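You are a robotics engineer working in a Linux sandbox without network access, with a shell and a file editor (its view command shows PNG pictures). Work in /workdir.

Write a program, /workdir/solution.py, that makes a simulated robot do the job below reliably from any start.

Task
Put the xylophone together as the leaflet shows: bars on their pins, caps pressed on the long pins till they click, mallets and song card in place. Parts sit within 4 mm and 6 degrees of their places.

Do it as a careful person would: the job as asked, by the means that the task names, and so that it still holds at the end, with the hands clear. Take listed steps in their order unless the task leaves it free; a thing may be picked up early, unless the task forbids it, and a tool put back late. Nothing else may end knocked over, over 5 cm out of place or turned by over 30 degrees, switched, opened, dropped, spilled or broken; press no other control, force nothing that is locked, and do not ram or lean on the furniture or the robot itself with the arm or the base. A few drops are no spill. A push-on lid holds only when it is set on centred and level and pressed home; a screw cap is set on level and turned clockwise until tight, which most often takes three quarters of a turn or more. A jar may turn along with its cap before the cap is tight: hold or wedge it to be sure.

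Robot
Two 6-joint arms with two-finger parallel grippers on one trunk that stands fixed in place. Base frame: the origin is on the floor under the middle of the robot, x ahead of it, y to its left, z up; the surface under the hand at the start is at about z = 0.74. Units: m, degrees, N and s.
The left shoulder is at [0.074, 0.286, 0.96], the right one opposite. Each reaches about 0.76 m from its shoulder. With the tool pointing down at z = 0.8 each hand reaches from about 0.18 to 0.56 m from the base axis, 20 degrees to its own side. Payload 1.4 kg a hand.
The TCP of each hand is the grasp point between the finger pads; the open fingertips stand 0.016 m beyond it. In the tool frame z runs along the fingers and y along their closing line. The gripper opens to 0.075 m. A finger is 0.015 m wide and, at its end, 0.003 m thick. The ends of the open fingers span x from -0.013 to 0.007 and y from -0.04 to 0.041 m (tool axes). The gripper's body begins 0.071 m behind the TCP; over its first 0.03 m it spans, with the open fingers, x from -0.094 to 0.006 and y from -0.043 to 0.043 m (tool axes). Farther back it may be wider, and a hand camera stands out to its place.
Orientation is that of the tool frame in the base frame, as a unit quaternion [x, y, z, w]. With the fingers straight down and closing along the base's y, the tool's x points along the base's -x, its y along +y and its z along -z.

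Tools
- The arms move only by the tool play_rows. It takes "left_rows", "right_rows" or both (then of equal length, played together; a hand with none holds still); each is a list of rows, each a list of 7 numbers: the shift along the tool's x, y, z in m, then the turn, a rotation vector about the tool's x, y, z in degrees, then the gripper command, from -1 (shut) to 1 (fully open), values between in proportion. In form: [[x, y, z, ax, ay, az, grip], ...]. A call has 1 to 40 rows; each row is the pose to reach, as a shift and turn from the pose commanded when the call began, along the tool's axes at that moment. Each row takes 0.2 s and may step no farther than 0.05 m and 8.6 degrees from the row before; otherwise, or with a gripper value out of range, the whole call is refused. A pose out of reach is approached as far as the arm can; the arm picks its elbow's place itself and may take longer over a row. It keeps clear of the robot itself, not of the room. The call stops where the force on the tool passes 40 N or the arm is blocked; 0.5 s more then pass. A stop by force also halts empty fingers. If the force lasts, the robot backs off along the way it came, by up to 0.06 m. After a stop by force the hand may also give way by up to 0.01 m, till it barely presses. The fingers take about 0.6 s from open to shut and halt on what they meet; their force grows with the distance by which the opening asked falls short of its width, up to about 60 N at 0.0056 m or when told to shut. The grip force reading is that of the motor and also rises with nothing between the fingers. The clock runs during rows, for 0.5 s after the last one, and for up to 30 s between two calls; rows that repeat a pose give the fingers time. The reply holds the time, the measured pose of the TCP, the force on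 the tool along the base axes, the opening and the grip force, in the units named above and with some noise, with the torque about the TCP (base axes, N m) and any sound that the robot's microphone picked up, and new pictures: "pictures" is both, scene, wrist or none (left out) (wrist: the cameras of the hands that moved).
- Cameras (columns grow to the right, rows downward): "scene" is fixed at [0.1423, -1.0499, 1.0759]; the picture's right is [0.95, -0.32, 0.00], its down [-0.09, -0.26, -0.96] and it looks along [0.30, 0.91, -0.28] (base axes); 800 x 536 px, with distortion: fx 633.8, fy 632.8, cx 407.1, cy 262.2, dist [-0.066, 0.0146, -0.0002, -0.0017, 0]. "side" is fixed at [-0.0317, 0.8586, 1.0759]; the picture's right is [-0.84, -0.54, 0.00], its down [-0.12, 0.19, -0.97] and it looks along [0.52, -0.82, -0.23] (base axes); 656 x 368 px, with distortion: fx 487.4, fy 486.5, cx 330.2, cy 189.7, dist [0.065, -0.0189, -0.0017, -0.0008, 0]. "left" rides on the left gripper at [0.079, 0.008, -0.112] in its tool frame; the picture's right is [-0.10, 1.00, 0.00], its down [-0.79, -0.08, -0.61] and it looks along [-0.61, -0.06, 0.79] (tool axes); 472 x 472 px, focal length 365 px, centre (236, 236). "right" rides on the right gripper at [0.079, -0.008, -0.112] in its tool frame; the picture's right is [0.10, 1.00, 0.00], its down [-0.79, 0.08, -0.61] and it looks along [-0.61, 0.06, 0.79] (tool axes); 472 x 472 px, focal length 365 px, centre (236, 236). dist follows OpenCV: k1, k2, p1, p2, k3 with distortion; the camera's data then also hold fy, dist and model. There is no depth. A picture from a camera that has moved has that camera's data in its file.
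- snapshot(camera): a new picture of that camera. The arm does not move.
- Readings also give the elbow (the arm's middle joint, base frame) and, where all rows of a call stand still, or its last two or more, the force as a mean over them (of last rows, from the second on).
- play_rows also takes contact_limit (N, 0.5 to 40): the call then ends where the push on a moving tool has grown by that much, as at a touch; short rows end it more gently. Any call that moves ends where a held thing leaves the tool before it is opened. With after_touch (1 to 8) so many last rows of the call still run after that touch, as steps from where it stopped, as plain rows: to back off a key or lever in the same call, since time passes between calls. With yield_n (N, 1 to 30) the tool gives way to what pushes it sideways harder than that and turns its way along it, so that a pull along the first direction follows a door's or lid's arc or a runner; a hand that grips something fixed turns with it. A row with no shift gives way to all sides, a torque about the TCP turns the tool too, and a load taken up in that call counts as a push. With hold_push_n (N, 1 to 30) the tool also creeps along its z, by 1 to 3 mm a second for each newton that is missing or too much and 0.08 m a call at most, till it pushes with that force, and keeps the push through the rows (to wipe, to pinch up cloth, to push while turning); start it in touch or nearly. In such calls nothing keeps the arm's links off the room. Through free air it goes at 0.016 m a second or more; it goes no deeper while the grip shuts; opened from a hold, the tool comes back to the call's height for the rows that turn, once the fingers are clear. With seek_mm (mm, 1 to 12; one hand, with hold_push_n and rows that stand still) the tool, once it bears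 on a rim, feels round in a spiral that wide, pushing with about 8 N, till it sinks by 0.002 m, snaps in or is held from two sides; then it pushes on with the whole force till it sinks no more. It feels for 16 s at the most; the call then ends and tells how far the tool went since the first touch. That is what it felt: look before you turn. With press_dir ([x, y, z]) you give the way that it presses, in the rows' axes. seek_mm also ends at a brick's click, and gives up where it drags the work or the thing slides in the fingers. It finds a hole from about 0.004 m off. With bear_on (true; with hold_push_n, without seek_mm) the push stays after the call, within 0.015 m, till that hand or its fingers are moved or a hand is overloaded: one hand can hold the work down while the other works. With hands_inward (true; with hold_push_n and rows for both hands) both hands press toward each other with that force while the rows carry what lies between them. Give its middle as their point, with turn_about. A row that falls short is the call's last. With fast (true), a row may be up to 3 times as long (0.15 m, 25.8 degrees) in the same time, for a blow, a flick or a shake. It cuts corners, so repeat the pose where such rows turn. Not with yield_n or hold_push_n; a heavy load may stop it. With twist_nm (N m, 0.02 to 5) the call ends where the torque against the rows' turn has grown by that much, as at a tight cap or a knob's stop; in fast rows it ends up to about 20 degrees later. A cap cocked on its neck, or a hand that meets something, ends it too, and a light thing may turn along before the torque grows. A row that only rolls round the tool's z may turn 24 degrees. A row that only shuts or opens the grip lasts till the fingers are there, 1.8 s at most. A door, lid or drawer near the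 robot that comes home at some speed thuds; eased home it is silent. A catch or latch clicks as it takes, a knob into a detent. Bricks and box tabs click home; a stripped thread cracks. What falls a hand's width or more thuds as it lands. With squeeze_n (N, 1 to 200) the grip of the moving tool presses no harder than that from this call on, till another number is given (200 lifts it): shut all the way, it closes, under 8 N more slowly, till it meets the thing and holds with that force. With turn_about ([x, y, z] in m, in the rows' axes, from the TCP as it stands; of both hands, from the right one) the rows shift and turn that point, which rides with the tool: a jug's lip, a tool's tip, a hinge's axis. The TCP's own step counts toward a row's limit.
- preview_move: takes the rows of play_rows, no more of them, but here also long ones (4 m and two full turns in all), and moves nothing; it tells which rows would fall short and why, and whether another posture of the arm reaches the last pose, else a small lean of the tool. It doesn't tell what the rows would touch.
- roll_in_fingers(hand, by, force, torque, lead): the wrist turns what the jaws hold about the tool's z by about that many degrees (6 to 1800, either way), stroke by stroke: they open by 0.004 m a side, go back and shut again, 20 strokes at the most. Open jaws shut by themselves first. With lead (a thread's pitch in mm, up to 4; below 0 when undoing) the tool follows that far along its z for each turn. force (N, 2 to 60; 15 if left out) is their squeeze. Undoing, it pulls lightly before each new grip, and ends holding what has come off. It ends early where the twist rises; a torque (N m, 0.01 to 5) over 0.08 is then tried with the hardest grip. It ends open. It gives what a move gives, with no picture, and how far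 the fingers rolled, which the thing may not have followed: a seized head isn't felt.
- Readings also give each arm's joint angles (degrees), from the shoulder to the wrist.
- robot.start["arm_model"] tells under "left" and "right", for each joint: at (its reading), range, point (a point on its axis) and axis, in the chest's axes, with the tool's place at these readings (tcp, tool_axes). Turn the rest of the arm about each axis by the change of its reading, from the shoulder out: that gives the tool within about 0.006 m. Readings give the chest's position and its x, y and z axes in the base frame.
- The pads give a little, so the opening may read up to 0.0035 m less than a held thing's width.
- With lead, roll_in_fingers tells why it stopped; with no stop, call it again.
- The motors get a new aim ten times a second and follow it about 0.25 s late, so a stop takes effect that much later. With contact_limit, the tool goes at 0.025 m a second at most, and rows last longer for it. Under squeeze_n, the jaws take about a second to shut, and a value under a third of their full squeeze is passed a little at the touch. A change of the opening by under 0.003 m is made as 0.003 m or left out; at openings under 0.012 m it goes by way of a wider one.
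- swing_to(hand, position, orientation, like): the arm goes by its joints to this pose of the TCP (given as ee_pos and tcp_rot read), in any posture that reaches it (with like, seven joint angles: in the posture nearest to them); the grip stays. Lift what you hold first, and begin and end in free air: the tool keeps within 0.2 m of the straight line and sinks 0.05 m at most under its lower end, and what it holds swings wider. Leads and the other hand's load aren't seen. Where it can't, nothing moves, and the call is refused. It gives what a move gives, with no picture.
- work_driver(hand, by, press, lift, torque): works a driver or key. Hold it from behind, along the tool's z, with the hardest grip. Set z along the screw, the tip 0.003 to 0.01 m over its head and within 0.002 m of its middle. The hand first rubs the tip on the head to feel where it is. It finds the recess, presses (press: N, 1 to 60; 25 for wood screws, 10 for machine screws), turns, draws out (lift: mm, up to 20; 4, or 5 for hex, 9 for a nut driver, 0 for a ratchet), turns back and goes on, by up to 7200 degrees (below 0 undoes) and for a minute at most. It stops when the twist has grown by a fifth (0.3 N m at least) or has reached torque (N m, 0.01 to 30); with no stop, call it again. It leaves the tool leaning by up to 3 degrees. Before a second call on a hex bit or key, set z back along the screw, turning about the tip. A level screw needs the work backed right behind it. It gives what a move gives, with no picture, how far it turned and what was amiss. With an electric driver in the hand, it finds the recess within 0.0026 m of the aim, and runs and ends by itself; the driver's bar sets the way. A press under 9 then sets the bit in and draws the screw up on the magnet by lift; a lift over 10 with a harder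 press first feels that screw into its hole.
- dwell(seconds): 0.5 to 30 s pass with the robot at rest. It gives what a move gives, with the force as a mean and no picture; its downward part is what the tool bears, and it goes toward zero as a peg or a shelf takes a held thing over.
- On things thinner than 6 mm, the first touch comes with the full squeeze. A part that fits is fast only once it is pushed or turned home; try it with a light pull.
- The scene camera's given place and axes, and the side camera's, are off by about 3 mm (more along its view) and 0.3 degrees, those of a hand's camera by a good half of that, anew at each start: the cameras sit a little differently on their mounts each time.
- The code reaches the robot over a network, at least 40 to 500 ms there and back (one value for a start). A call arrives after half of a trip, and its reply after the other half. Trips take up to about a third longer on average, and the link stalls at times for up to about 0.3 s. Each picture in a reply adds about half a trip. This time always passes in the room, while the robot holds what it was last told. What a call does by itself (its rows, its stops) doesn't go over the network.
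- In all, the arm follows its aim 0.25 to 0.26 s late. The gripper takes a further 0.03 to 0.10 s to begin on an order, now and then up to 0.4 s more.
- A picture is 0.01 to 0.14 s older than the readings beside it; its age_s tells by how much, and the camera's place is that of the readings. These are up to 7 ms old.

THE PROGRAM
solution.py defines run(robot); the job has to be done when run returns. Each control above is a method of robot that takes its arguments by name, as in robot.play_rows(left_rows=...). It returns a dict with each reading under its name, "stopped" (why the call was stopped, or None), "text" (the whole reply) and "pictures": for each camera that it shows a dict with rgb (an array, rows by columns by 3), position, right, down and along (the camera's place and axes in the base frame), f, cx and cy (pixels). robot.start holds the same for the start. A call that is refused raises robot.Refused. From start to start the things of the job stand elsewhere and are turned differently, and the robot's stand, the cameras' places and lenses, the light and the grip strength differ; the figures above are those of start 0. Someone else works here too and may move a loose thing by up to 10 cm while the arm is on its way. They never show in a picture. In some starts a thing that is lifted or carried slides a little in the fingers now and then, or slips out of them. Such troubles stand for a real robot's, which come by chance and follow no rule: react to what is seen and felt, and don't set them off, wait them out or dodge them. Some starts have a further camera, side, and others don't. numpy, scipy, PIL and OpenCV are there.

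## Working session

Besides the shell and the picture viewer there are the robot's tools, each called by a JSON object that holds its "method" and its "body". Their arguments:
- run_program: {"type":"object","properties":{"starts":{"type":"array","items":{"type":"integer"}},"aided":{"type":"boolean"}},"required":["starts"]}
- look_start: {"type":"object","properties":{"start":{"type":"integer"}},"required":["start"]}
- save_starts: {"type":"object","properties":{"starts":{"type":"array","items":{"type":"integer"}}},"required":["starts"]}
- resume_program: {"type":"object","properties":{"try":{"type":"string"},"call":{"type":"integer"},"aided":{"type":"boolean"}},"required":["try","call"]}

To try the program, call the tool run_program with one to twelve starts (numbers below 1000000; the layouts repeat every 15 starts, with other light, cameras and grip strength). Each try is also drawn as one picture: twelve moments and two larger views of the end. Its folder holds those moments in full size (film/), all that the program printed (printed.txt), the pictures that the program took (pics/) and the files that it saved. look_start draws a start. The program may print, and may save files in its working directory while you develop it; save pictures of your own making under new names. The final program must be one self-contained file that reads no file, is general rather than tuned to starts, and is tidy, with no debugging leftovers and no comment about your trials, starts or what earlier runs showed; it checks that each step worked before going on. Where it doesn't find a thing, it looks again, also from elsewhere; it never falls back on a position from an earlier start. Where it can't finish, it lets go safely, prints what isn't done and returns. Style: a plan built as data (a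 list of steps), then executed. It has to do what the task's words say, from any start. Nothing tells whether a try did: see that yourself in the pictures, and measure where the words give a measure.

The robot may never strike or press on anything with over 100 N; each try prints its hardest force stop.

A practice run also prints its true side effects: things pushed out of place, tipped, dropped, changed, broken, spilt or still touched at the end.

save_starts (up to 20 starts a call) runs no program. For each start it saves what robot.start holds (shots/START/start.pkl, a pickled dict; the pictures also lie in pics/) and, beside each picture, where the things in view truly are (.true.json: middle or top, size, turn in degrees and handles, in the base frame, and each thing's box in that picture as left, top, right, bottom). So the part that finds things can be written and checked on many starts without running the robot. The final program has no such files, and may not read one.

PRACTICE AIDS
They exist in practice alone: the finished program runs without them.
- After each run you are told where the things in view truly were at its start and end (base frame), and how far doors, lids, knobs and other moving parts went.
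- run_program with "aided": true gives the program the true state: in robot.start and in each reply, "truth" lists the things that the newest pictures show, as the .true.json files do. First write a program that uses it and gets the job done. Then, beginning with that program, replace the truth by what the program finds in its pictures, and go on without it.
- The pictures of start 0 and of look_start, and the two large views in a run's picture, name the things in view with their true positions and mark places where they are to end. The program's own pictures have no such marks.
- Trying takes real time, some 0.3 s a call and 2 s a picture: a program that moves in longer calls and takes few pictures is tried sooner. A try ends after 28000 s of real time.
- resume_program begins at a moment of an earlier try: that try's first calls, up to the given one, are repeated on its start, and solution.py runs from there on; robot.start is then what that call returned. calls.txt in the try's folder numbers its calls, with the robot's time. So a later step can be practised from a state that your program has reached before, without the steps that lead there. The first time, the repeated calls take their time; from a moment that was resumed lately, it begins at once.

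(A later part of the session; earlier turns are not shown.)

{"method": "run_program", "body": {"starts": [105,106,107,108,109,110,111,112,113,114,115,116]}}

```text
start 105: the program ran to its end; ended at 1624 s after 897 calls; force stops 0; side effects: none; picture: runs/022_start105/film.png
truly, at the start (base frame, m): xylophone frame middle [0.562, 0.002, 0.769], turned -87.0 degrees; xylophone bar middle [0.55, 0.329, 0.745], turned -85.0 degrees; xylophone bar middle [0.485, -0.593, 0.745], turned 75.0 degrees; xylophone bar middle [0.576, 0.22, 0.745], turned -96.0 degrees; xylophone bar middle [0.347, -0.36, 0.745], turned 35.0 degrees; xylophone bar middle [0.255, 0.293, 0.745], turned 133.0 degrees; xylophone bar middle [0.647, -0.308, 0.745], turned -103.0 degrees; xylophone bar middle [0.558, 0.28, 0.745], turned -89.0 degrees; xylophone bar middle [0.316, -0.207, 0.745], turned 57.0 degrees; xylophone mallet middle [0.757, -0.303, 0.754], turned -166.0 degrees; xylophone mallet middle [0.318, -0.248, 0.755], turned -130.0 degrees; song card middle [0.572, 0.49, 0.781], turned -12.0 degrees; pin cap middle [0.372, 0.226, 0.747], turned -89.0 degrees; pin cap middle [0.55, 0.423, 0.747], turned 32.0 degrees; pin cap middle [0.325, -0.013, 0.747], turned 26.0 degrees; pin cap middle [0.459, 0.269, 0.747], turned 141.0 degrees
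truly, at the end (base frame, m): xylophone frame middle [0.372, 0.027, 0.769], turned -86.0 degrees; xylophone bar middle [0.377, 0.169, 0.781], turned -86.0 degrees; xylophone bar middle [0.379, 0.127, 0.781], turned 94.0 degrees; xylophone bar middle [0.382, 0.089, 0.781], turned -86.0 degrees; xylophone bar middle [0.384, 0.047, 0.781], turned 94.0 degrees; xylophone bar middle [0.387, 0.009, 0.781], turned 94.0 degrees; xylophone bar middle [0.39, -0.033, 0.781], turned -86.0 degrees; xylophone bar middle [0.393, -0.071, 0.781], turned -86.0 degrees; xylophone bar middle [0.395, -0.112, 0.781], turned 94.0 degrees; xylophone mallet middle [0.274, 0.107, 0.77], turned 93.0 degrees; xylophone mallet middle [0.284, -0.064, 0.77], turned -87.0 degrees; song card middle [0.485, -0.044, 0.789], turned -86.0 degrees; pin cap middle [0.42, 0.131, 0.796], turned -175.0 degrees; pin cap middle [0.421, 0.091, 0.796], turned 21.0 degrees; pin cap middle [0.423, -0.03, 0.796], turned -14.0 degrees; pin cap middle [0.42, 0.171, 0.796], turned 133.0 degrees
Setback in 'lay the first mallet in its cradles': the mallet 2 does not lie right in its seat.
The xylophone is put together.

start 106: the program ran to its end; ended at 1359 s after 789 calls; force stops 0; side effects: none; picture: runs/022_start106/film.png
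truly, at the start (base frame, m): xylophone frame middle [0.536, 0.0, 0.769], turned -88.0 degrees; xylophone bar middle [0.591, 0.335, 0.745], turned -90.0 degrees; xylophone bar middle [0.616, -0.329, 0.745], turned -96.0 degrees; xylophone bar middle [0.521, 0.247, 0.745], turned -95.0 degrees; xylophone bar middle [0.434, -0.303, 0.745], turned -131.0 degrees; xylophone bar middle [0.762, 0.293, 0.745], turned 72.0 degrees; xylophone bar middle [0.46, -0.575, 0.745], turned -106.0 degrees; xylophone bar middle [0.435, 0.533, 0.745], turned -88.0 degrees; xylophone bar middle [0.588, -0.267, 0.745], turned -84.0 degrees; xylophone mallet middle [0.388, -0.303, 0.754], turned 157.0 degrees; xylophone mallet middle [0.55, -0.575, 0.751], turned -59.0 degrees; song card middle [0.405, 0.422, 0.781], turned -9.0 degrees; pin cap middle [0.337, 0.236, 0.747], turned -171.0 degrees; pin cap middle [0.635, 0.21, 0.747], turned 92.0 degrees; pin cap middle [0.294, 0.252, 0.747], turned -179.0 degrees; pin cap middle [0.462, 0.316, 0.747], turned -140.0 degrees
truly, at the end (base frame, m): xylophone frame middle [0.36, 0.023, 0.769], turned -87.0 degrees; xylophone bar middle [0.367, 0.164, 0.781], turned -87.0 degrees; xylophone bar middle [0.37, 0.124, 0.781], turned -87.0 degrees; xylophone bar middle [0.372, 0.084, 0.781], turned -87.0 degrees; xylophone bar middle [0.373, 0.042, 0.781], turned -87.0 degrees; xylophone bar middle [0.375, 0.004, 0.781], turned 93.0 degrees; xylophone bar middle [0.377, -0.038, 0.781], turned -87.0 degrees; xylophone bar middle [0.38, -0.075, 0.781], turned -87.0 degrees; xylophone bar middle [0.381, -0.117, 0.781], turned -87.0 degrees; xylophone mallet middle [0.271, -0.068, 0.77], turned -87.0 degrees; xylophone mallet middle [0.264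, 0.103, 0.77], turned 93.0 degrees; song card middle [0.469, -0.052, 0.789], turned -88.0 degrees; pin cap middle [0.411, 0.125, 0.796], turned -170.0 degrees; pin cap middle [0.411, -0.075, 0.796], turned 111.0 degrees; pin cap middle [0.411, 0.085, 0.796], turned -146.0 degrees; pin cap middle [0.411, 0.165, 0.796], turned -153.0 degrees
Setback in 'put the teal bar on its pins': the teal bar lies a little aside.
The xylophone is put together.

start 107: the program ran to its end; ended at 1409 s after 875 calls; force stops 0; side effects: none; picture: runs/022_start107/film.png
truly, at the start (base frame, m): xylophone frame middle [0.53, 0.15, 0.769], turned -90.0 degrees; xylophone bar middle [0.689, 0.47, 0.745], turned -164.0 degrees; xylophone bar middle [0.548, -0.222, 0.745], turned -97.0 degrees; xylophone bar middle [0.553, 0.366, 0.745], turned -88.0 degrees; xylophone bar middle [0.579, -0.103, 0.745], turned -93.0 degrees; xylophone bar middle [0.289, 0.43, 0.745], turned 85.0 degrees; xylophone bar middle [0.572, -0.17, 0.745], turned -88.0 degrees; xylophone bar middle [0.49, 0.466, 0.745], turned 122.0 degrees; xylophone bar middle [0.414, -0.293, 0.745], turned 149.0 degrees; xylophone mallet middle [0.505, -0.375, 0.748], turned 179.0 degrees; xylophone mallet middle [0.625, -0.207, 0.748], turned -9.0 degrees; song card middle [0.513, 0.622, 0.781], turned -15.0 degrees; pin cap middle [0.37, 0.197, 0.747], turned 99.0 degrees; pin cap middle [0.433, 0.382, 0.747], turned 92.0 degrees; pin cap middle [0.585, 0.476, 0.747], turned 49.0 degrees; pin cap middle [0.366, 0.507, 0.747], turned 23.0 degrees
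truly, at the end (base frame, m): xylophone frame middle [0.401, 0.155, 0.769], turned -89.0 degrees; xylophone bar middle [0.412, 0.296, 0.781], turned 91.0 degrees; xylophone bar middle [0.413, 0.256, 0.781], turned 91.0 degrees; xylophone bar middle [0.414, 0.216, 0.781], turned -89.0 degrees; xylophone bar middle [0.414, 0.177, 0.781], turned 91.0 degrees; xylophone bar middle [0.418, 0.135, 0.781], turned 91.0 degrees; xylophone bar middle [0.416, 0.095, 0.781], turned -89.0 degrees; xylophone bar middle [0.417, 0.057, 0.781], turned 91.0 degrees; xylophone bar middle [0.417, 0.015, 0.781], turned 91.0 degrees; xylophone mallet middle [0.309, 0.067, 0.77], turned -89.0 degrees; xylophone mallet middle [0.307, 0.239, 0.77], turned 91.0 degrees; song card middle [0.507, 0.078, 0.789], turned -89.0 degrees; pin cap middle [0.455, 0.296, 0.796], turned 100.0 degrees; pin cap middle [0.452, 0.176, 0.796], turned 60.0 degrees; pin cap middle [0.449, 0.096, 0.796], turned 36.0 degrees; pin cap middle [0.45, 0.136, 0.796], turned -33.0 degrees
Setback in 'see that the first mallet still lies right': the mallet 2 does not lie right in its seat.
The xylophone is put together.

start 108: the program ran to its end; ended at 4635 s after 2568 calls; force stops 0; side effects: none; picture: runs/022_start108/film.png
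truly, at the start (base frame, m): xylophone frame middle [0.487, 0.22, 0.769], turned -5.0 degrees; xylophone bar middle [0.366, 0.594, 0.745], turned -81.0 degrees; xylophone bar middle [0.642, -0.169, 0.745], turned -77.0 degrees; xylophone bar middle [0.597, 0.415, 0.745], turned -113.0 degrees; xylophone bar middle [0.404, -0.143, 0.745], turned -75.0 degrees; xylophone bar middle [0.396, 0.45, 0.745], turned -158.0 degrees; xylophone bar middle [0.706, -0.097, 0.745], turned -76.0 degrees; xylophone bar middle [0.665, 0.542, 0.745], turned -144.0 degrees; xylophone bar middle [0.442, 0.008, 0.745], turned 135.0 degrees; xylophone mallet middle [0.626, -0.146, 0.755], turned 158.0 degrees; xylophone mallet middle [0.511, -0.114, 0.749], turned -65.0 degrees; song card middle [0.526, 0.532, 0.781], turned -8.0 degrees; pin cap middle [0.473, 0.398, 0.747], turned 125.0 degrees; pin cap middle [0.268, 0.405, 0.747], turned 134.0 degrees; pin cap middle [0.558, 0.6, 0.747], turned -165.0 degrees; pin cap middle [0.343, 0.669, 0.747], turned -37.0 degrees
truly, at the end (base frame, m): xylophone frame middle [0.413, 0.202, 0.769], turned -4.0 degrees; xylophone bar middle [0.273, 0.228, 0.781], turned 176.0 degrees; xylophone bar middle [0.313, 0.223, 0.781], turned -4.0 degrees; xylophone bar middle [0.353, 0.223, 0.781], turned 176.0 degrees; xylophone bar middle [0.393, 0.218, 0.781], turned -4.0 degrees; xylophone bar middle [0.433, 0.216, 0.781], turned 176.0 degrees; xylophone bar middle [0.473, 0.214, 0.781], turned 176.0 degrees; xylophone bar middle [0.512, 0.21, 0.781], turned -4.0 degrees; xylophone bar middle [0.552, 0.208, 0.781], turned 176.0 degrees; xylophone mallet middle [0.489, 0.104, 0.77], turned -4.0 degrees; xylophone mallet middle [0.318, 0.116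, 0.77], turned 175.0 degrees; song card middle [0.496, 0.302, 0.794], turned -4.0 degrees; pin cap middle [0.317, 0.264, 0.796], turned 0.0 degrees; pin cap middle [0.357, 0.259, 0.796], turned -62.0 degrees; pin cap middle [0.436, 0.25, 0.796], turned 86.0 degrees; pin cap middle [0.277, 0.269, 0.796], turned -30.0 degrees
Setback in 'put the red bar on its pins': the red bar is not where it was.
Setback in 'stand the song card in its slot': the song card does not lie right in its seat.
Setback in 'stand the song card in its slot': the song card does not lie right in its seat.
Setback in 'stand the song card in its slot': the song card does not lie right in its seat.
Setback in 'stand the song card in its slot': the song card is nowhere to be seen.
Setback in 'stand the song card in its slot': the song card is nowhere to be seen.
Setback in 'stand the song card in its slot': the song card is nowhere to be seen.
Setback in 'stand the song card in its slot': the song card is nowhere to be seen.
Setback in 'stand the song card in its slot': the song card is nowhere to be seen.
Setback in 'stand the song card in its slot': the song card is nowhere to be seen.
Setback in 'stand the song card in its slot': the song card is nowhere to be seen.
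Setback in 'stand the song card in its slot': the song card is nowhere to be seen.
Setback in 'stand the song card in its slot': the song card is nowhere to be seen.
Not done: stand the song card in its slot; see that the first mallet still lies right; see that the second mallet still lies right.

start 109: the program ran to its end; ended at 1729 s after 896 calls; force stops 0; side effects: none; picture: runs/022_start109/film.png
truly, at the start (base frame, m): xylophone frame middle [0.526, 0.247, 0.769], turned 180.0 degrees; xylophone bar middle [0.534, 0.519, 0.745], turned -95.0 degrees; xylophone bar middle [0.526, 0.024, 0.745], turned 45.0 degrees; xylophone bar middle [0.524, 0.414, 0.745], turned 94.0 degrees; xylophone bar middle [0.251, -0.15, 0.745], turned -64.0 degrees; xylophone bar middle [0.64, 0.459, 0.745], turned 91.0 degrees; xylophone bar middle [0.579, -0.151, 0.745], turned 94.0 degrees; xylophone bar middle [0.428, 0.643, 0.745], turned -173.0 degrees; xylophone bar middle [0.648, 0.013, 0.745], turned -24.0 degrees; xylophone mallet middle [0.443, -0.002, 0.748], turned 102.0 degrees; xylophone mallet middle [0.58, -0.196, 0.754], turned -31.0 degrees; song card middle [0.568, 0.678, 0.781], turned -4.0 degrees; pin cap middle [0.296, 0.512, 0.747], turned 81.0 degrees; pin cap middle [0.225, 0.39, 0.747], turned -36.0 degrees; pin cap middle [0.286, 0.37, 0.747], turned 49.0 degrees; pin cap middle [0.535, 0.578, 0.747], turned -159.0 degrees
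truly, at the end (base frame, m): xylophone frame middle [0.457, 0.237, 0.769], turned 179.0 degrees; xylophone bar middle [0.596, 0.221, 0.781], turned 179.0 degrees; xylophone bar middle [0.556, 0.221, 0.781], turned -1.0 degrees; xylophone bar middle [0.516, 0.221, 0.781], turned -1.0 degrees; xylophone bar middle [0.476, 0.221, 0.781], turned 179.0 degrees; xylophone bar middle [0.436, 0.223, 0.781], turned -1.0 degrees; xylophone bar middle [0.396, 0.222, 0.781], turned 179.0 degrees; xylophone bar middle [0.356, 0.224, 0.781], turned -1.0 degrees; xylophone bar middle [0.316, 0.225, 0.781], turned -1.0 degrees; xylophone mallet middle [0.371, 0.331, 0.77], turned 180.0 degrees; xylophone mallet middle [0.544, 0.329, 0.77], turned -1.0 degrees; song card middle [0.377, 0.133, 0.789], turned -1.0 degrees; pin cap middle [0.517, 0.183, 0.796], turned -72.0 degrees; pin cap middle [0.317, 0.195, 0.796], turned -160.0 degrees; pin cap middle [0.477, 0.185, 0.796], turned -162.0 degrees; pin cap middle [0.357, 0.193, 0.796], turned 75.0 degrees
Setback in 'put the blue bar on its pins': the mallet 2 lies a little aside.
Setback in 'put the blue bar on its pins': the blue bar lies a little aside.
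Setback in 'put the pink bar on its pins': the pink bar lies a little aside.
Setback in 'lay the second mallet in its cradles': the mallet 2 does not lie right in its seat.
The xylophone is put together.

start 110: the program ran to its end; ended at 1385 s after 824 calls; force stops 0; side effects: none; picture: runs/022_start110/film.png
truly, at the start (base frame, m): xylophone frame middle [0.523, 0.059, 0.769], turned -90.0 degrees; xylophone bar middle [0.433, 0.474, 0.745], turned 162.0 degrees; xylophone bar middle [0.516, -0.54, 0.745], turned 150.0 degrees; xylophone bar middle [0.497, 0.27, 0.745], turned -93.0 degrees; xylophone bar middle [0.328, -0.413, 0.745], turned 171.0 degrees; xylophone bar middle [0.583, 0.407, 0.745], turned 72.0 degrees; xylophone bar middle [0.652, -0.237, 0.745], turned 177.0 degrees; xylophone bar middle [0.577, 0.333, 0.745], turned -98.0 degrees; xylophone bar middle [0.478, -0.285, 0.745], turned 135.0 degrees; xylophone mallet middle [0.403, -0.435, 0.748], turned -106.0 degrees; xylophone mallet middle [0.675, -0.333, 0.748], turned -173.0 degrees; song card middle [0.571, 0.544, 0.781], turned -12.0 degrees; pin cap middle [0.634, 0.289, 0.747], turned 171.0 degrees; pin cap middle [0.373, 0.279, 0.747], turned -101.0 degrees; pin cap middle [0.312, 0.208, 0.747], turned 145.0 degrees; pin cap middle [0.411, 0.352, 0.747], turned -95.0 degrees
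truly, at the end (base frame, m): xylophone frame middle [0.373, 0.044, 0.769], turned -90.0 degrees; xylophone bar middle [0.388, 0.184, 0.781], turned 89.0 degrees; xylophone bar middle [0.388, 0.143, 0.781], turned 89.0 degrees; xylophone bar middle [0.387, 0.105, 0.781], turned -90.0 degrees; xylophone bar middle [0.387, 0.063, 0.781], turned -90.0 degrees; xylophone bar middle [0.387, 0.025, 0.781], turned 90.0 degrees; xylophone bar middle [0.386, -0.016, 0.781], turned 90.0 degrees; xylophone bar middle [0.386, -0.055, 0.781], turned -90.0 degrees; xylophone bar middle [0.386, -0.097, 0.781], turned 90.0 degrees; xylophone mallet middle [0.279, -0.041, 0.77], turned -90.0 degrees; xylophone mallet middle [0.28, 0.129, 0.77], turned 90.0 degrees; song card middle [0.48, -0.038, 0.789], turned -90.0 degrees; pin cap middle [0.417, -0.056, 0.796], turned 166.0 degrees; pin cap middle [0.431, 0.184, 0.796], turned -121.0 degrees; pin cap middle [0.427, 0.104, 0.796], turned 145.0 degrees; pin cap middle [0.429, 0.144, 0.796], turned -125.0 degrees
The xylophone is put together.

start 111: the program ran to its end; ended at 1415 s after 817 calls; force stops 0; side effects: none; picture: runs/022_start111/film.png
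truly, at the start (base frame, m): xylophone frame middle [0.548, 0.198, 0.769], turned -95.0 degrees; xylophone bar middle [0.65, 0.547, 0.745], turned 71.0 degrees; xylophone bar middle [0.403, -0.135, 0.745], turned -84.0 degrees; xylophone bar middle [0.593, 0.425, 0.745], turned -93.0 degrees; xylophone bar middle [0.387, -0.245, 0.745], turned -160.0 degrees; xylophone bar middle [0.269, 0.609, 0.745], turned 162.0 degrees; xylophone bar middle [0.661, -0.192, 0.745], turned -156.0 degrees; xylophone bar middle [0.5, 0.517, 0.745], turned -105.0 degrees; xylophone bar middle [0.578, -0.04, 0.745], turned -94.0 degrees; xylophone mallet middle [0.399, -0.084, 0.748], turned -168.0 degrees; xylophone mallet middle [0.605, -0.121, 0.748], turned 51.0 degrees; song card middle [0.624, 0.666, 0.781], turned 26.0 degrees; pin cap middle [0.372, 0.25, 0.747], turned -96.0 degrees; pin cap middle [0.335, 0.637, 0.747], turned -154.0 degrees; pin cap middle [0.287, 0.441, 0.747], turned 24.0 degrees; pin cap middle [0.28, 0.349, 0.747], turned -21.0 degrees
truly, at the end (base frame, m): xylophone frame middle [0.428, 0.216, 0.769], turned -94.0 degrees; xylophone bar middle [0.453, 0.355, 0.781], turned 85.0 degrees; xylophone bar middle [0.45, 0.316, 0.781], turned -95.0 degrees; xylophone bar middle [0.447, 0.276, 0.781], turned -94.0 degrees; xylophone bar middle [0.443, 0.235, 0.781], turned -95.0 degrees; xylophone bar middle [0.44, 0.196, 0.781], turned 86.0 degrees; xylophone bar middle [0.437, 0.157, 0.781], turned 86.0 degrees; xylophone bar middle [0.434, 0.117, 0.781], turned -94.0 degrees; xylophone bar middle [0.431, 0.075, 0.781], turned -95.0 degrees; xylophone mallet middle [0.328, 0.138, 0.77], turned -94.0 degrees; xylophone mallet middle [0.341, 0.307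, 0.77], turned 86.0 degrees; song card middle [0.526, 0.13, 0.789], turned -94.0 degrees; pin cap middle [0.491, 0.312, 0.796], turned -119.0 degrees; pin cap middle [0.496, 0.352, 0.796], turned 127.0 degrees; pin cap middle [0.486, 0.272, 0.796], turned -54.0 degrees; pin cap middle [0.481, 0.232, 0.796], turned -130.0 degrees
The xylophone is put together.

start 112: the program ran to its end; ended at 1672 s after 979 calls; force stops 0; side effects: none; picture: runs/022_start112/film.png
truly, at the start (base frame, m): xylophone frame middle [0.534, 0.081, 0.769], turned -91.0 degrees; xylophone bar middle [0.344, 0.34, 0.745], turned 81.0 degrees; xylophone bar middle [0.31, -0.354, 0.745], turned -2.0 degrees; xylophone bar middle [0.592, 0.297, 0.745], turned -86.0 degrees; xylophone bar middle [0.507, -0.177, 0.745], turned -52.0 degrees; xylophone bar middle [0.641, 0.644, 0.745], turned -106.0 degrees; xylophone bar middle [0.726, -0.443, 0.745], turned -121.0 degrees; xylophone bar middle [0.516, 0.42, 0.745], turned -107.0 degrees; xylophone bar middle [0.461, -0.264, 0.745], turned 90.0 degrees; xylophone mallet middle [0.487, -0.314, 0.748], turned 7.0 degrees; xylophone mallet middle [0.488, -0.215, 0.754], turned -143.0 degrees; song card middle [0.515, 0.539, 0.781], turned 21.0 degrees; pin cap middle [0.375, 0.217, 0.747], turned 120.0 degrees; pin cap middle [0.404, 0.514, 0.747], turned -123.0 degrees; pin cap middle [0.64, 0.562, 0.747], turned -136.0 degrees; pin cap middle [0.361, 0.453, 0.747], turned 41.0 degrees
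truly, at the end (base frame, m): xylophone frame middle [0.397, 0.085, 0.769], turned -89.0 degrees; xylophone bar middle [0.409, 0.226, 0.781], turned 91.0 degrees; xylophone bar middle [0.41, 0.186, 0.781], turned 91.0 degrees; xylophone bar middle [0.41, 0.146, 0.781], turned -89.0 degrees; xylophone bar middle [0.411, 0.105, 0.781], turned -89.0 degrees; xylophone bar middle [0.411, 0.066, 0.781], turned -89.0 degrees; xylophone bar middle [0.412, 0.025, 0.781], turned -89.0 degrees; xylophone bar middle [0.412, -0.014, 0.781], turned -89.0 degrees; xylophone bar middle [0.413, -0.055, 0.781], turned 91.0 degrees; xylophone mallet middle [0.303, 0.167, 0.77], turned 90.0 degrees; xylophone mallet middle [0.306, 0.0, 0.77], turned -89.0 degrees; song card middle [0.502, 0.006, 0.789], turned -89.0 degrees; pin cap middle [0.451, 0.186, 0.796], turned 121.0 degrees; pin cap middle [0.448, 0.106, 0.796], turned 162.0 degrees; pin cap middle [0.442, -0.054, 0.796], turned -164.0 degrees; pin cap middle [0.453, 0.226, 0.796], turned -1.0 degrees
Setback in 'lay the second mallet in its cradles': the mallet 2 does not lie right in its seat.
Setback in 'see that the first mallet still lies right': the mallet 1 does not lie right in its seat.
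The xylophone is put together.

start 113: the program ran to its end; ended at 1630 s after 879 calls; force stops 0; side effects: none; picture: runs/022_start113/film.png
truly, at the start (base frame, m): xylophone frame middle [0.538, 0.09, 0.769], turned -88.0 degrees; xylophone bar middle [0.577, 0.395, 0.745], turned -64.0 degrees; xylophone bar middle [0.679, -0.271, 0.745], turned 88.0 degrees; xylophone bar middle [0.542, 0.309, 0.745], turned -86.0 degrees; xylophone bar middle [0.556, -0.167, 0.745], turned -86.0 degrees; xylophone bar middle [0.667, 0.472, 0.745], turned -89.0 degrees; xylophone bar middle [0.569, -0.221, 0.745], turned -94.0 degrees; xylophone bar middle [0.427, 0.451, 0.745], turned -17.0 degrees; xylophone bar middle [0.587, -0.12, 0.745], turned -93.0 degrees; xylophone mallet middle [0.456, -0.26, 0.754], turned -145.0 degrees; xylophone mallet middle [0.72, -0.212, 0.754], turned -133.0 degrees; song card middle [0.524, 0.559, 0.781], turned -10.0 degrees; pin cap middle [0.411, 0.304, 0.747], turned -148.0 degrees; pin cap middle [0.374, 0.471, 0.747], turned -16.0 degrees; pin cap middle [0.375, 0.373, 0.747], turned 121.0 degrees; pin cap middle [0.522, 0.466, 0.747], turned 104.0 degrees
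truly, at the end (base frame, m): xylophone frame middle [0.381, 0.065, 0.769], turned -87.0 degrees; xylophone bar middle [0.388, 0.207, 0.781], turned -87.0 degrees; xylophone bar middle [0.39, 0.165, 0.781], turned 93.0 degrees; xylophone bar middle [0.392, 0.127, 0.781], turned -87.0 degrees; xylophone bar middle [0.393, 0.085, 0.781], turned -87.0 degrees; xylophone bar middle [0.395, 0.047, 0.781], turned -87.0 degrees; xylophone bar middle [0.397, 0.005, 0.781], turned -87.0 degrees; xylophone bar middle [0.399, -0.033, 0.781], turned -87.0 degrees; xylophone bar middle [0.401, -0.074, 0.781], turned -87.0 degrees; xylophone mallet middle [0.291, -0.024, 0.77], turned -87.0 degrees; xylophone mallet middle [0.283, 0.147, 0.77], turned 93.0 degrees; song card middle [0.489, -0.01, 0.789], turned -87.0 degrees; pin cap middle [0.431, 0.128, 0.796], turned -162.0 degrees; pin cap middle [0.431, 0.208, 0.796], turned -59.0 degrees; pin cap middle [0.431, 0.168, 0.796], turned 94.0 degrees; pin cap middle [0.431, 0.088, 0.796], turned 61.0 degrees
Setback in 'put the orange bar on its pins': the mallet 2 lies a little aside.
Setback in 'put the blue bar on its pins': the blue bar lies a little aside.
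Setback in 'press a cap on the pink bar's long pin': the cap 3 lies a little aside.
Setback in 'lay the second mallet in its cradles': the mallet 2 is not where it was.
Setback in 'lay the second mallet in its cradles': the mallet 2 does not lie right in its seat.
The xylophone is put together.

start 114: the program ran to its end; ended at 1696 s after 1043 calls; force stops 1, the hardest at 40 N; side effects: none; picture: runs/022_start114/film.png
truly, at the start (base frame, m): xylophone frame middle [0.542, 0.135, 0.769], turned -92.0 degrees; xylophone bar middle [0.313, 0.476, 0.745], turned 142.0 degrees; xylophone bar middle [0.71, -0.153, 0.745], turned -51.0 degrees; xylophone bar middle [0.543, 0.347, 0.745], turned -94.0 degrees; xylophone bar middle [0.319, 0.014, 0.745], turned 172.0 degrees; xylophone bar middle [0.737, 0.584, 0.745], turned -166.0 degrees; xylophone bar middle [0.537, -0.189, 0.745], turned 71.0 degrees; xylophone bar middle [0.514, 0.508, 0.745], turned 22.0 degrees; xylophone bar middle [0.568, -0.094, 0.745], turned -79.0 degrees; xylophone mallet middle [0.737, -0.133, 0.757], turned 22.0 degrees; xylophone mallet middle [0.504, -0.18, 0.757], turned -170.0 degrees; song card middle [0.538, 0.638, 0.781], turned -19.0 degrees; pin cap middle [0.378, 0.37, 0.747], turned -82.0 degrees; pin cap middle [0.509, 0.413, 0.747], turned -40.0 degrees; pin cap middle [0.67, 0.462, 0.747], turned 173.0 degrees; pin cap middle [0.299, 0.26, 0.747], turned 114.0 degrees
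truly, at the end (base frame, m): xylophone frame middle [0.449, 0.125, 0.769], turned -90.0 degrees; xylophone bar middle [0.464, 0.266, 0.781], turned 89.0 degrees; xylophone bar middle [0.465, 0.226, 0.781], turned 90.0 degrees; xylophone bar middle [0.463, 0.186, 0.781], turned -91.0 degrees; xylophone bar middle [0.463, 0.145, 0.781], turned 91.0 degrees; xylophone bar middle [0.462, 0.106, 0.781], turned 90.0 degrees; xylophone bar middle [0.462, 0.064, 0.781], turned 90.0 degrees; xylophone bar middle [0.462, 0.026, 0.781], turned 90.0 degrees; xylophone bar middle [0.461, -0.016, 0.781], turned -91.0 degrees; xylophone mallet middle [0.285, 0.119, 0.748], turned 90.0 degrees; xylophone mallet middle [0.362, -0.272, 0.748], turned 91.0 degrees; song card middle [0.538, 0.638, 0.781], turned -19.0 degrees; pin cap middle [0.509, 0.354, 0.747], turned -76.0 degrees; pin cap middle [0.504, 0.225, 0.796], turned -53.0 degrees; pin cap middle [0.502, 0.185, 0.796], turned 159.0 degrees; pin cap middle [0.299, 0.26, 0.747], turned 114.0 degrees
Setback in 'press a cap on the yellow bar's long pin': the left arm was stopped: stopped in row 4 (left hand): the force on the tool passed its limit at 40 N (the readings are from after the stop); the commanded pose is now the measured one.
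Setback in 'press a cap on the green bar's long pin': the cap 6 is not where it was.
Setback in 'press a cap on the green bar's long pin': the cap 6 is not where it was.
Setback in 'press a cap on the green bar's long pin': the cap 6 is not where it was.
Setback in 'press a cap on the green bar's long pin': the cap 6 is not where it was.
Setback in 'press a cap on the green bar's long pin': the cap 6 is not where it was.
Setback in 'press a cap on the green bar's long pin': the cap 6 is not where it was.
Setback in 'press a cap on the green bar's long pin': the cap 6 does not go into its seat.
Setback in 'press a cap on the green bar's long pin': the cap 6 is not where it was.
Setback in 'press a cap on the green bar's long pin': the cap 6 is not where it was.
Setback in 'press a cap on the green bar's long pin': the cap 7 does not click.
Setback in 'press a cap on the green bar's long pin': the cap 7 is not where it was.
Setback in 'press a cap on the green bar's long pin': the cap 7 is not where it was.
Not done: press a cap on the green bar's long pin; press a cap on the teal bar's long pin; press a cap on the blue bar's long pin; press a cap on the purple bar's long pin; press a cap on the pink bar's long pin; bring the cradles and the slot within reach; lay the first mallet in its cradles; lay the second mallet in its cradles; stand the song card in its slot; see that the first mallet still lies right; see that the second mallet still lies right.

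start 115: the program ran to its end; ended at 1565 s after 984 calls; force stops 0; side effects: none; picture: runs/022_start115/film.png
truly, at the start (base frame, m): xylophone frame middle [0.524, 0.131, 0.769], turned -90.0 degrees; xylophone bar middle [0.645, 0.643, 0.745], turned -106.0 degrees; xylophone bar middle [0.636, -0.294, 0.745], turned -89.0 degrees; xylophone bar middle [0.766, 0.348, 0.745], turned -84.0 degrees; xylophone bar middle [0.376, -0.307, 0.745], turned -102.0 degrees; xylophone bar middle [0.493, 0.388, 0.745], turned 5.0 degrees; xylophone bar middle [0.367, -0.163, 0.745], turned 173.0 degrees; xylophone bar middle [0.264, 0.369, 0.745], turned 169.0 degrees; xylophone bar middle [0.542, -0.165, 0.745], turned -178.0 degrees; xylophone mallet middle [0.359, -0.147, 0.757], turned 170.0 degrees; xylophone mallet middle [0.548, -0.45, 0.748], turned -118.0 degrees; song card middle [0.632, 0.518, 0.781], turned 27.0 degrees; pin cap middle [0.369, -0.001, 0.747], turned -36.0 degrees; pin cap middle [0.441, 0.442, 0.747], turned -79.0 degrees; pin cap middle [0.376, 0.348, 0.747], turned -64.0 degrees; pin cap middle [0.562, 0.386, 0.747], turned 10.0 degrees
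truly, at the end (base frame, m): xylophone frame middle [0.388, 0.1, 0.769], turned -89.0 degrees; xylophone bar middle [0.4, 0.24, 0.781], turned -89.0 degrees; xylophone bar middle [0.4, 0.2, 0.781], turned 90.0 degrees; xylophone bar middle [0.401, 0.161, 0.781], turned -90.0 degrees; xylophone bar middle [0.401, 0.119, 0.781], turned -89.0 degrees; xylophone bar middle [0.403, 0.081, 0.781], turned -89.0 degrees; xylophone bar middle [0.402, 0.039, 0.781], turned 91.0 degrees; xylophone bar middle [0.403, 0.001, 0.781], turned 91.0 degrees; xylophone bar middle [0.405, -0.041, 0.781], turned -89.0 degrees; xylophone mallet middle [0.295, 0.015, 0.77], turned -89.0 degrees; xylophone mallet middle [0.295, 0.184, 0.77], turned 91.0 degrees; song card middle [0.496, 0.02, 0.789], turned -89.0 degrees; pin cap middle [0.443, 0.24, 0.796], turned -23.0 degrees; pin cap middle [0.442, 0.2, 0.796], turned -116.0 degrees; pin cap middle [0.44, 0.16, 0.796], turned -82.0 degrees; pin cap middle [0.439, 0.12, 0.796], turned -9.0 degrees
Setback in 'put the teal bar on its pins': the teal bar is not where it was.
Setback in 'lay the first mallet in its cradles': the mallet 1 lies a little aside.
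Setback in 'lay the first mallet in its cradles': the fingers missed the mallet 1.
Setback in 'see that the second mallet still lies right': the mallet 2 does not lie right in its seat.
Setback in 'see that the second mallet still lies right': the mallet 2 does not lie right in its seat.
The xylophone is put together.

start 116: the program ran to its end; ended at 1622 s after 955 calls; force stops 0; side effects: none; picture: runs/022_start116/film.png
truly, at the start (base frame, m): xylophone frame middle [0.355, 0.045, 0.769], turned 1.0 degrees; xylophone bar middle [0.568, 0.395, 0.745], turned 73.0 degrees; xylophone bar middle [0.74, -0.332, 0.745], turned 14.0 degrees; xylophone bar middle [0.59, 0.197, 0.745], turned -5.0 degrees; xylophone bar middle [0.471, -0.232, 0.745], turned -83.0 degrees; xylophone bar middle [0.308, 0.307, 0.745], turned 72.0 degrees; xylophone bar middle [0.373, -0.16, 0.745], turned -53.0 degrees; xylophone bar middle [0.491, 0.62, 0.745], turned -19.0 degrees; xylophone bar middle [0.618, -0.156, 0.745], turned -81.0 degrees; xylophone mallet middle [0.491, -0.243, 0.757], turned 128.0 degrees; xylophone mallet middle [0.453, -0.486, 0.748], turned -32.0 degrees; song card middle [0.576, 0.497, 0.781], turned 6.0 degrees; pin cap middle [0.407, 0.274, 0.747], turned -32.0 degrees; pin cap middle [0.644, 0.155, 0.747], turned -86.0 degrees; pin cap middle [0.635, 0.307, 0.747], turned -60.0 degrees; pin cap middle [0.552, 0.291, 0.747], turned -7.0 degrees
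truly, at the end (base frame, m): xylophone frame middle [0.422, 0.091, 0.769], turned 2.0 degrees; xylophone bar middle [0.281, 0.103, 0.781], turned 2.0 degrees; xylophone bar middle [0.321, 0.102, 0.781], turned -178.0 degrees; xylophone bar middle [0.361, 0.105, 0.781], turned 1.0 degrees; xylophone bar middle [0.401, 0.104, 0.781], turned 2.0 degrees; xylophone bar middle [0.441, 0.107, 0.781], turned 2.0 degrees; xylophone bar middle [0.481, 0.106, 0.781], turned 1.0 degrees; xylophone bar middle [0.521, 0.108, 0.781], turned -179.0 degrees; xylophone bar middle [0.561, 0.111, 0.781], turned 2.0 degrees; xylophone mallet middle [0.338, -0.005, 0.77], turned -178.0 degrees; xylophone mallet middle [0.51, 0.001, 0.77], turned 2.0 degrees; song card middle [0.498, 0.201, 0.789], turned 2.0 degrees; pin cap middle [0.281, 0.144, 0.796], turned -105.0 degrees; pin cap middle [0.521, 0.139, 0.796], turned -161.0 degrees; pin cap middle [0.441, 0.141, 0.796], turned -149.0 degrees; pin cap middle [0.361, 0.142, 0.796], turned -99.0 degrees
Setback in 'lay the first mallet in its cradles': the mallet 2 does not lie right in its seat.
The xylophone is put together.
```

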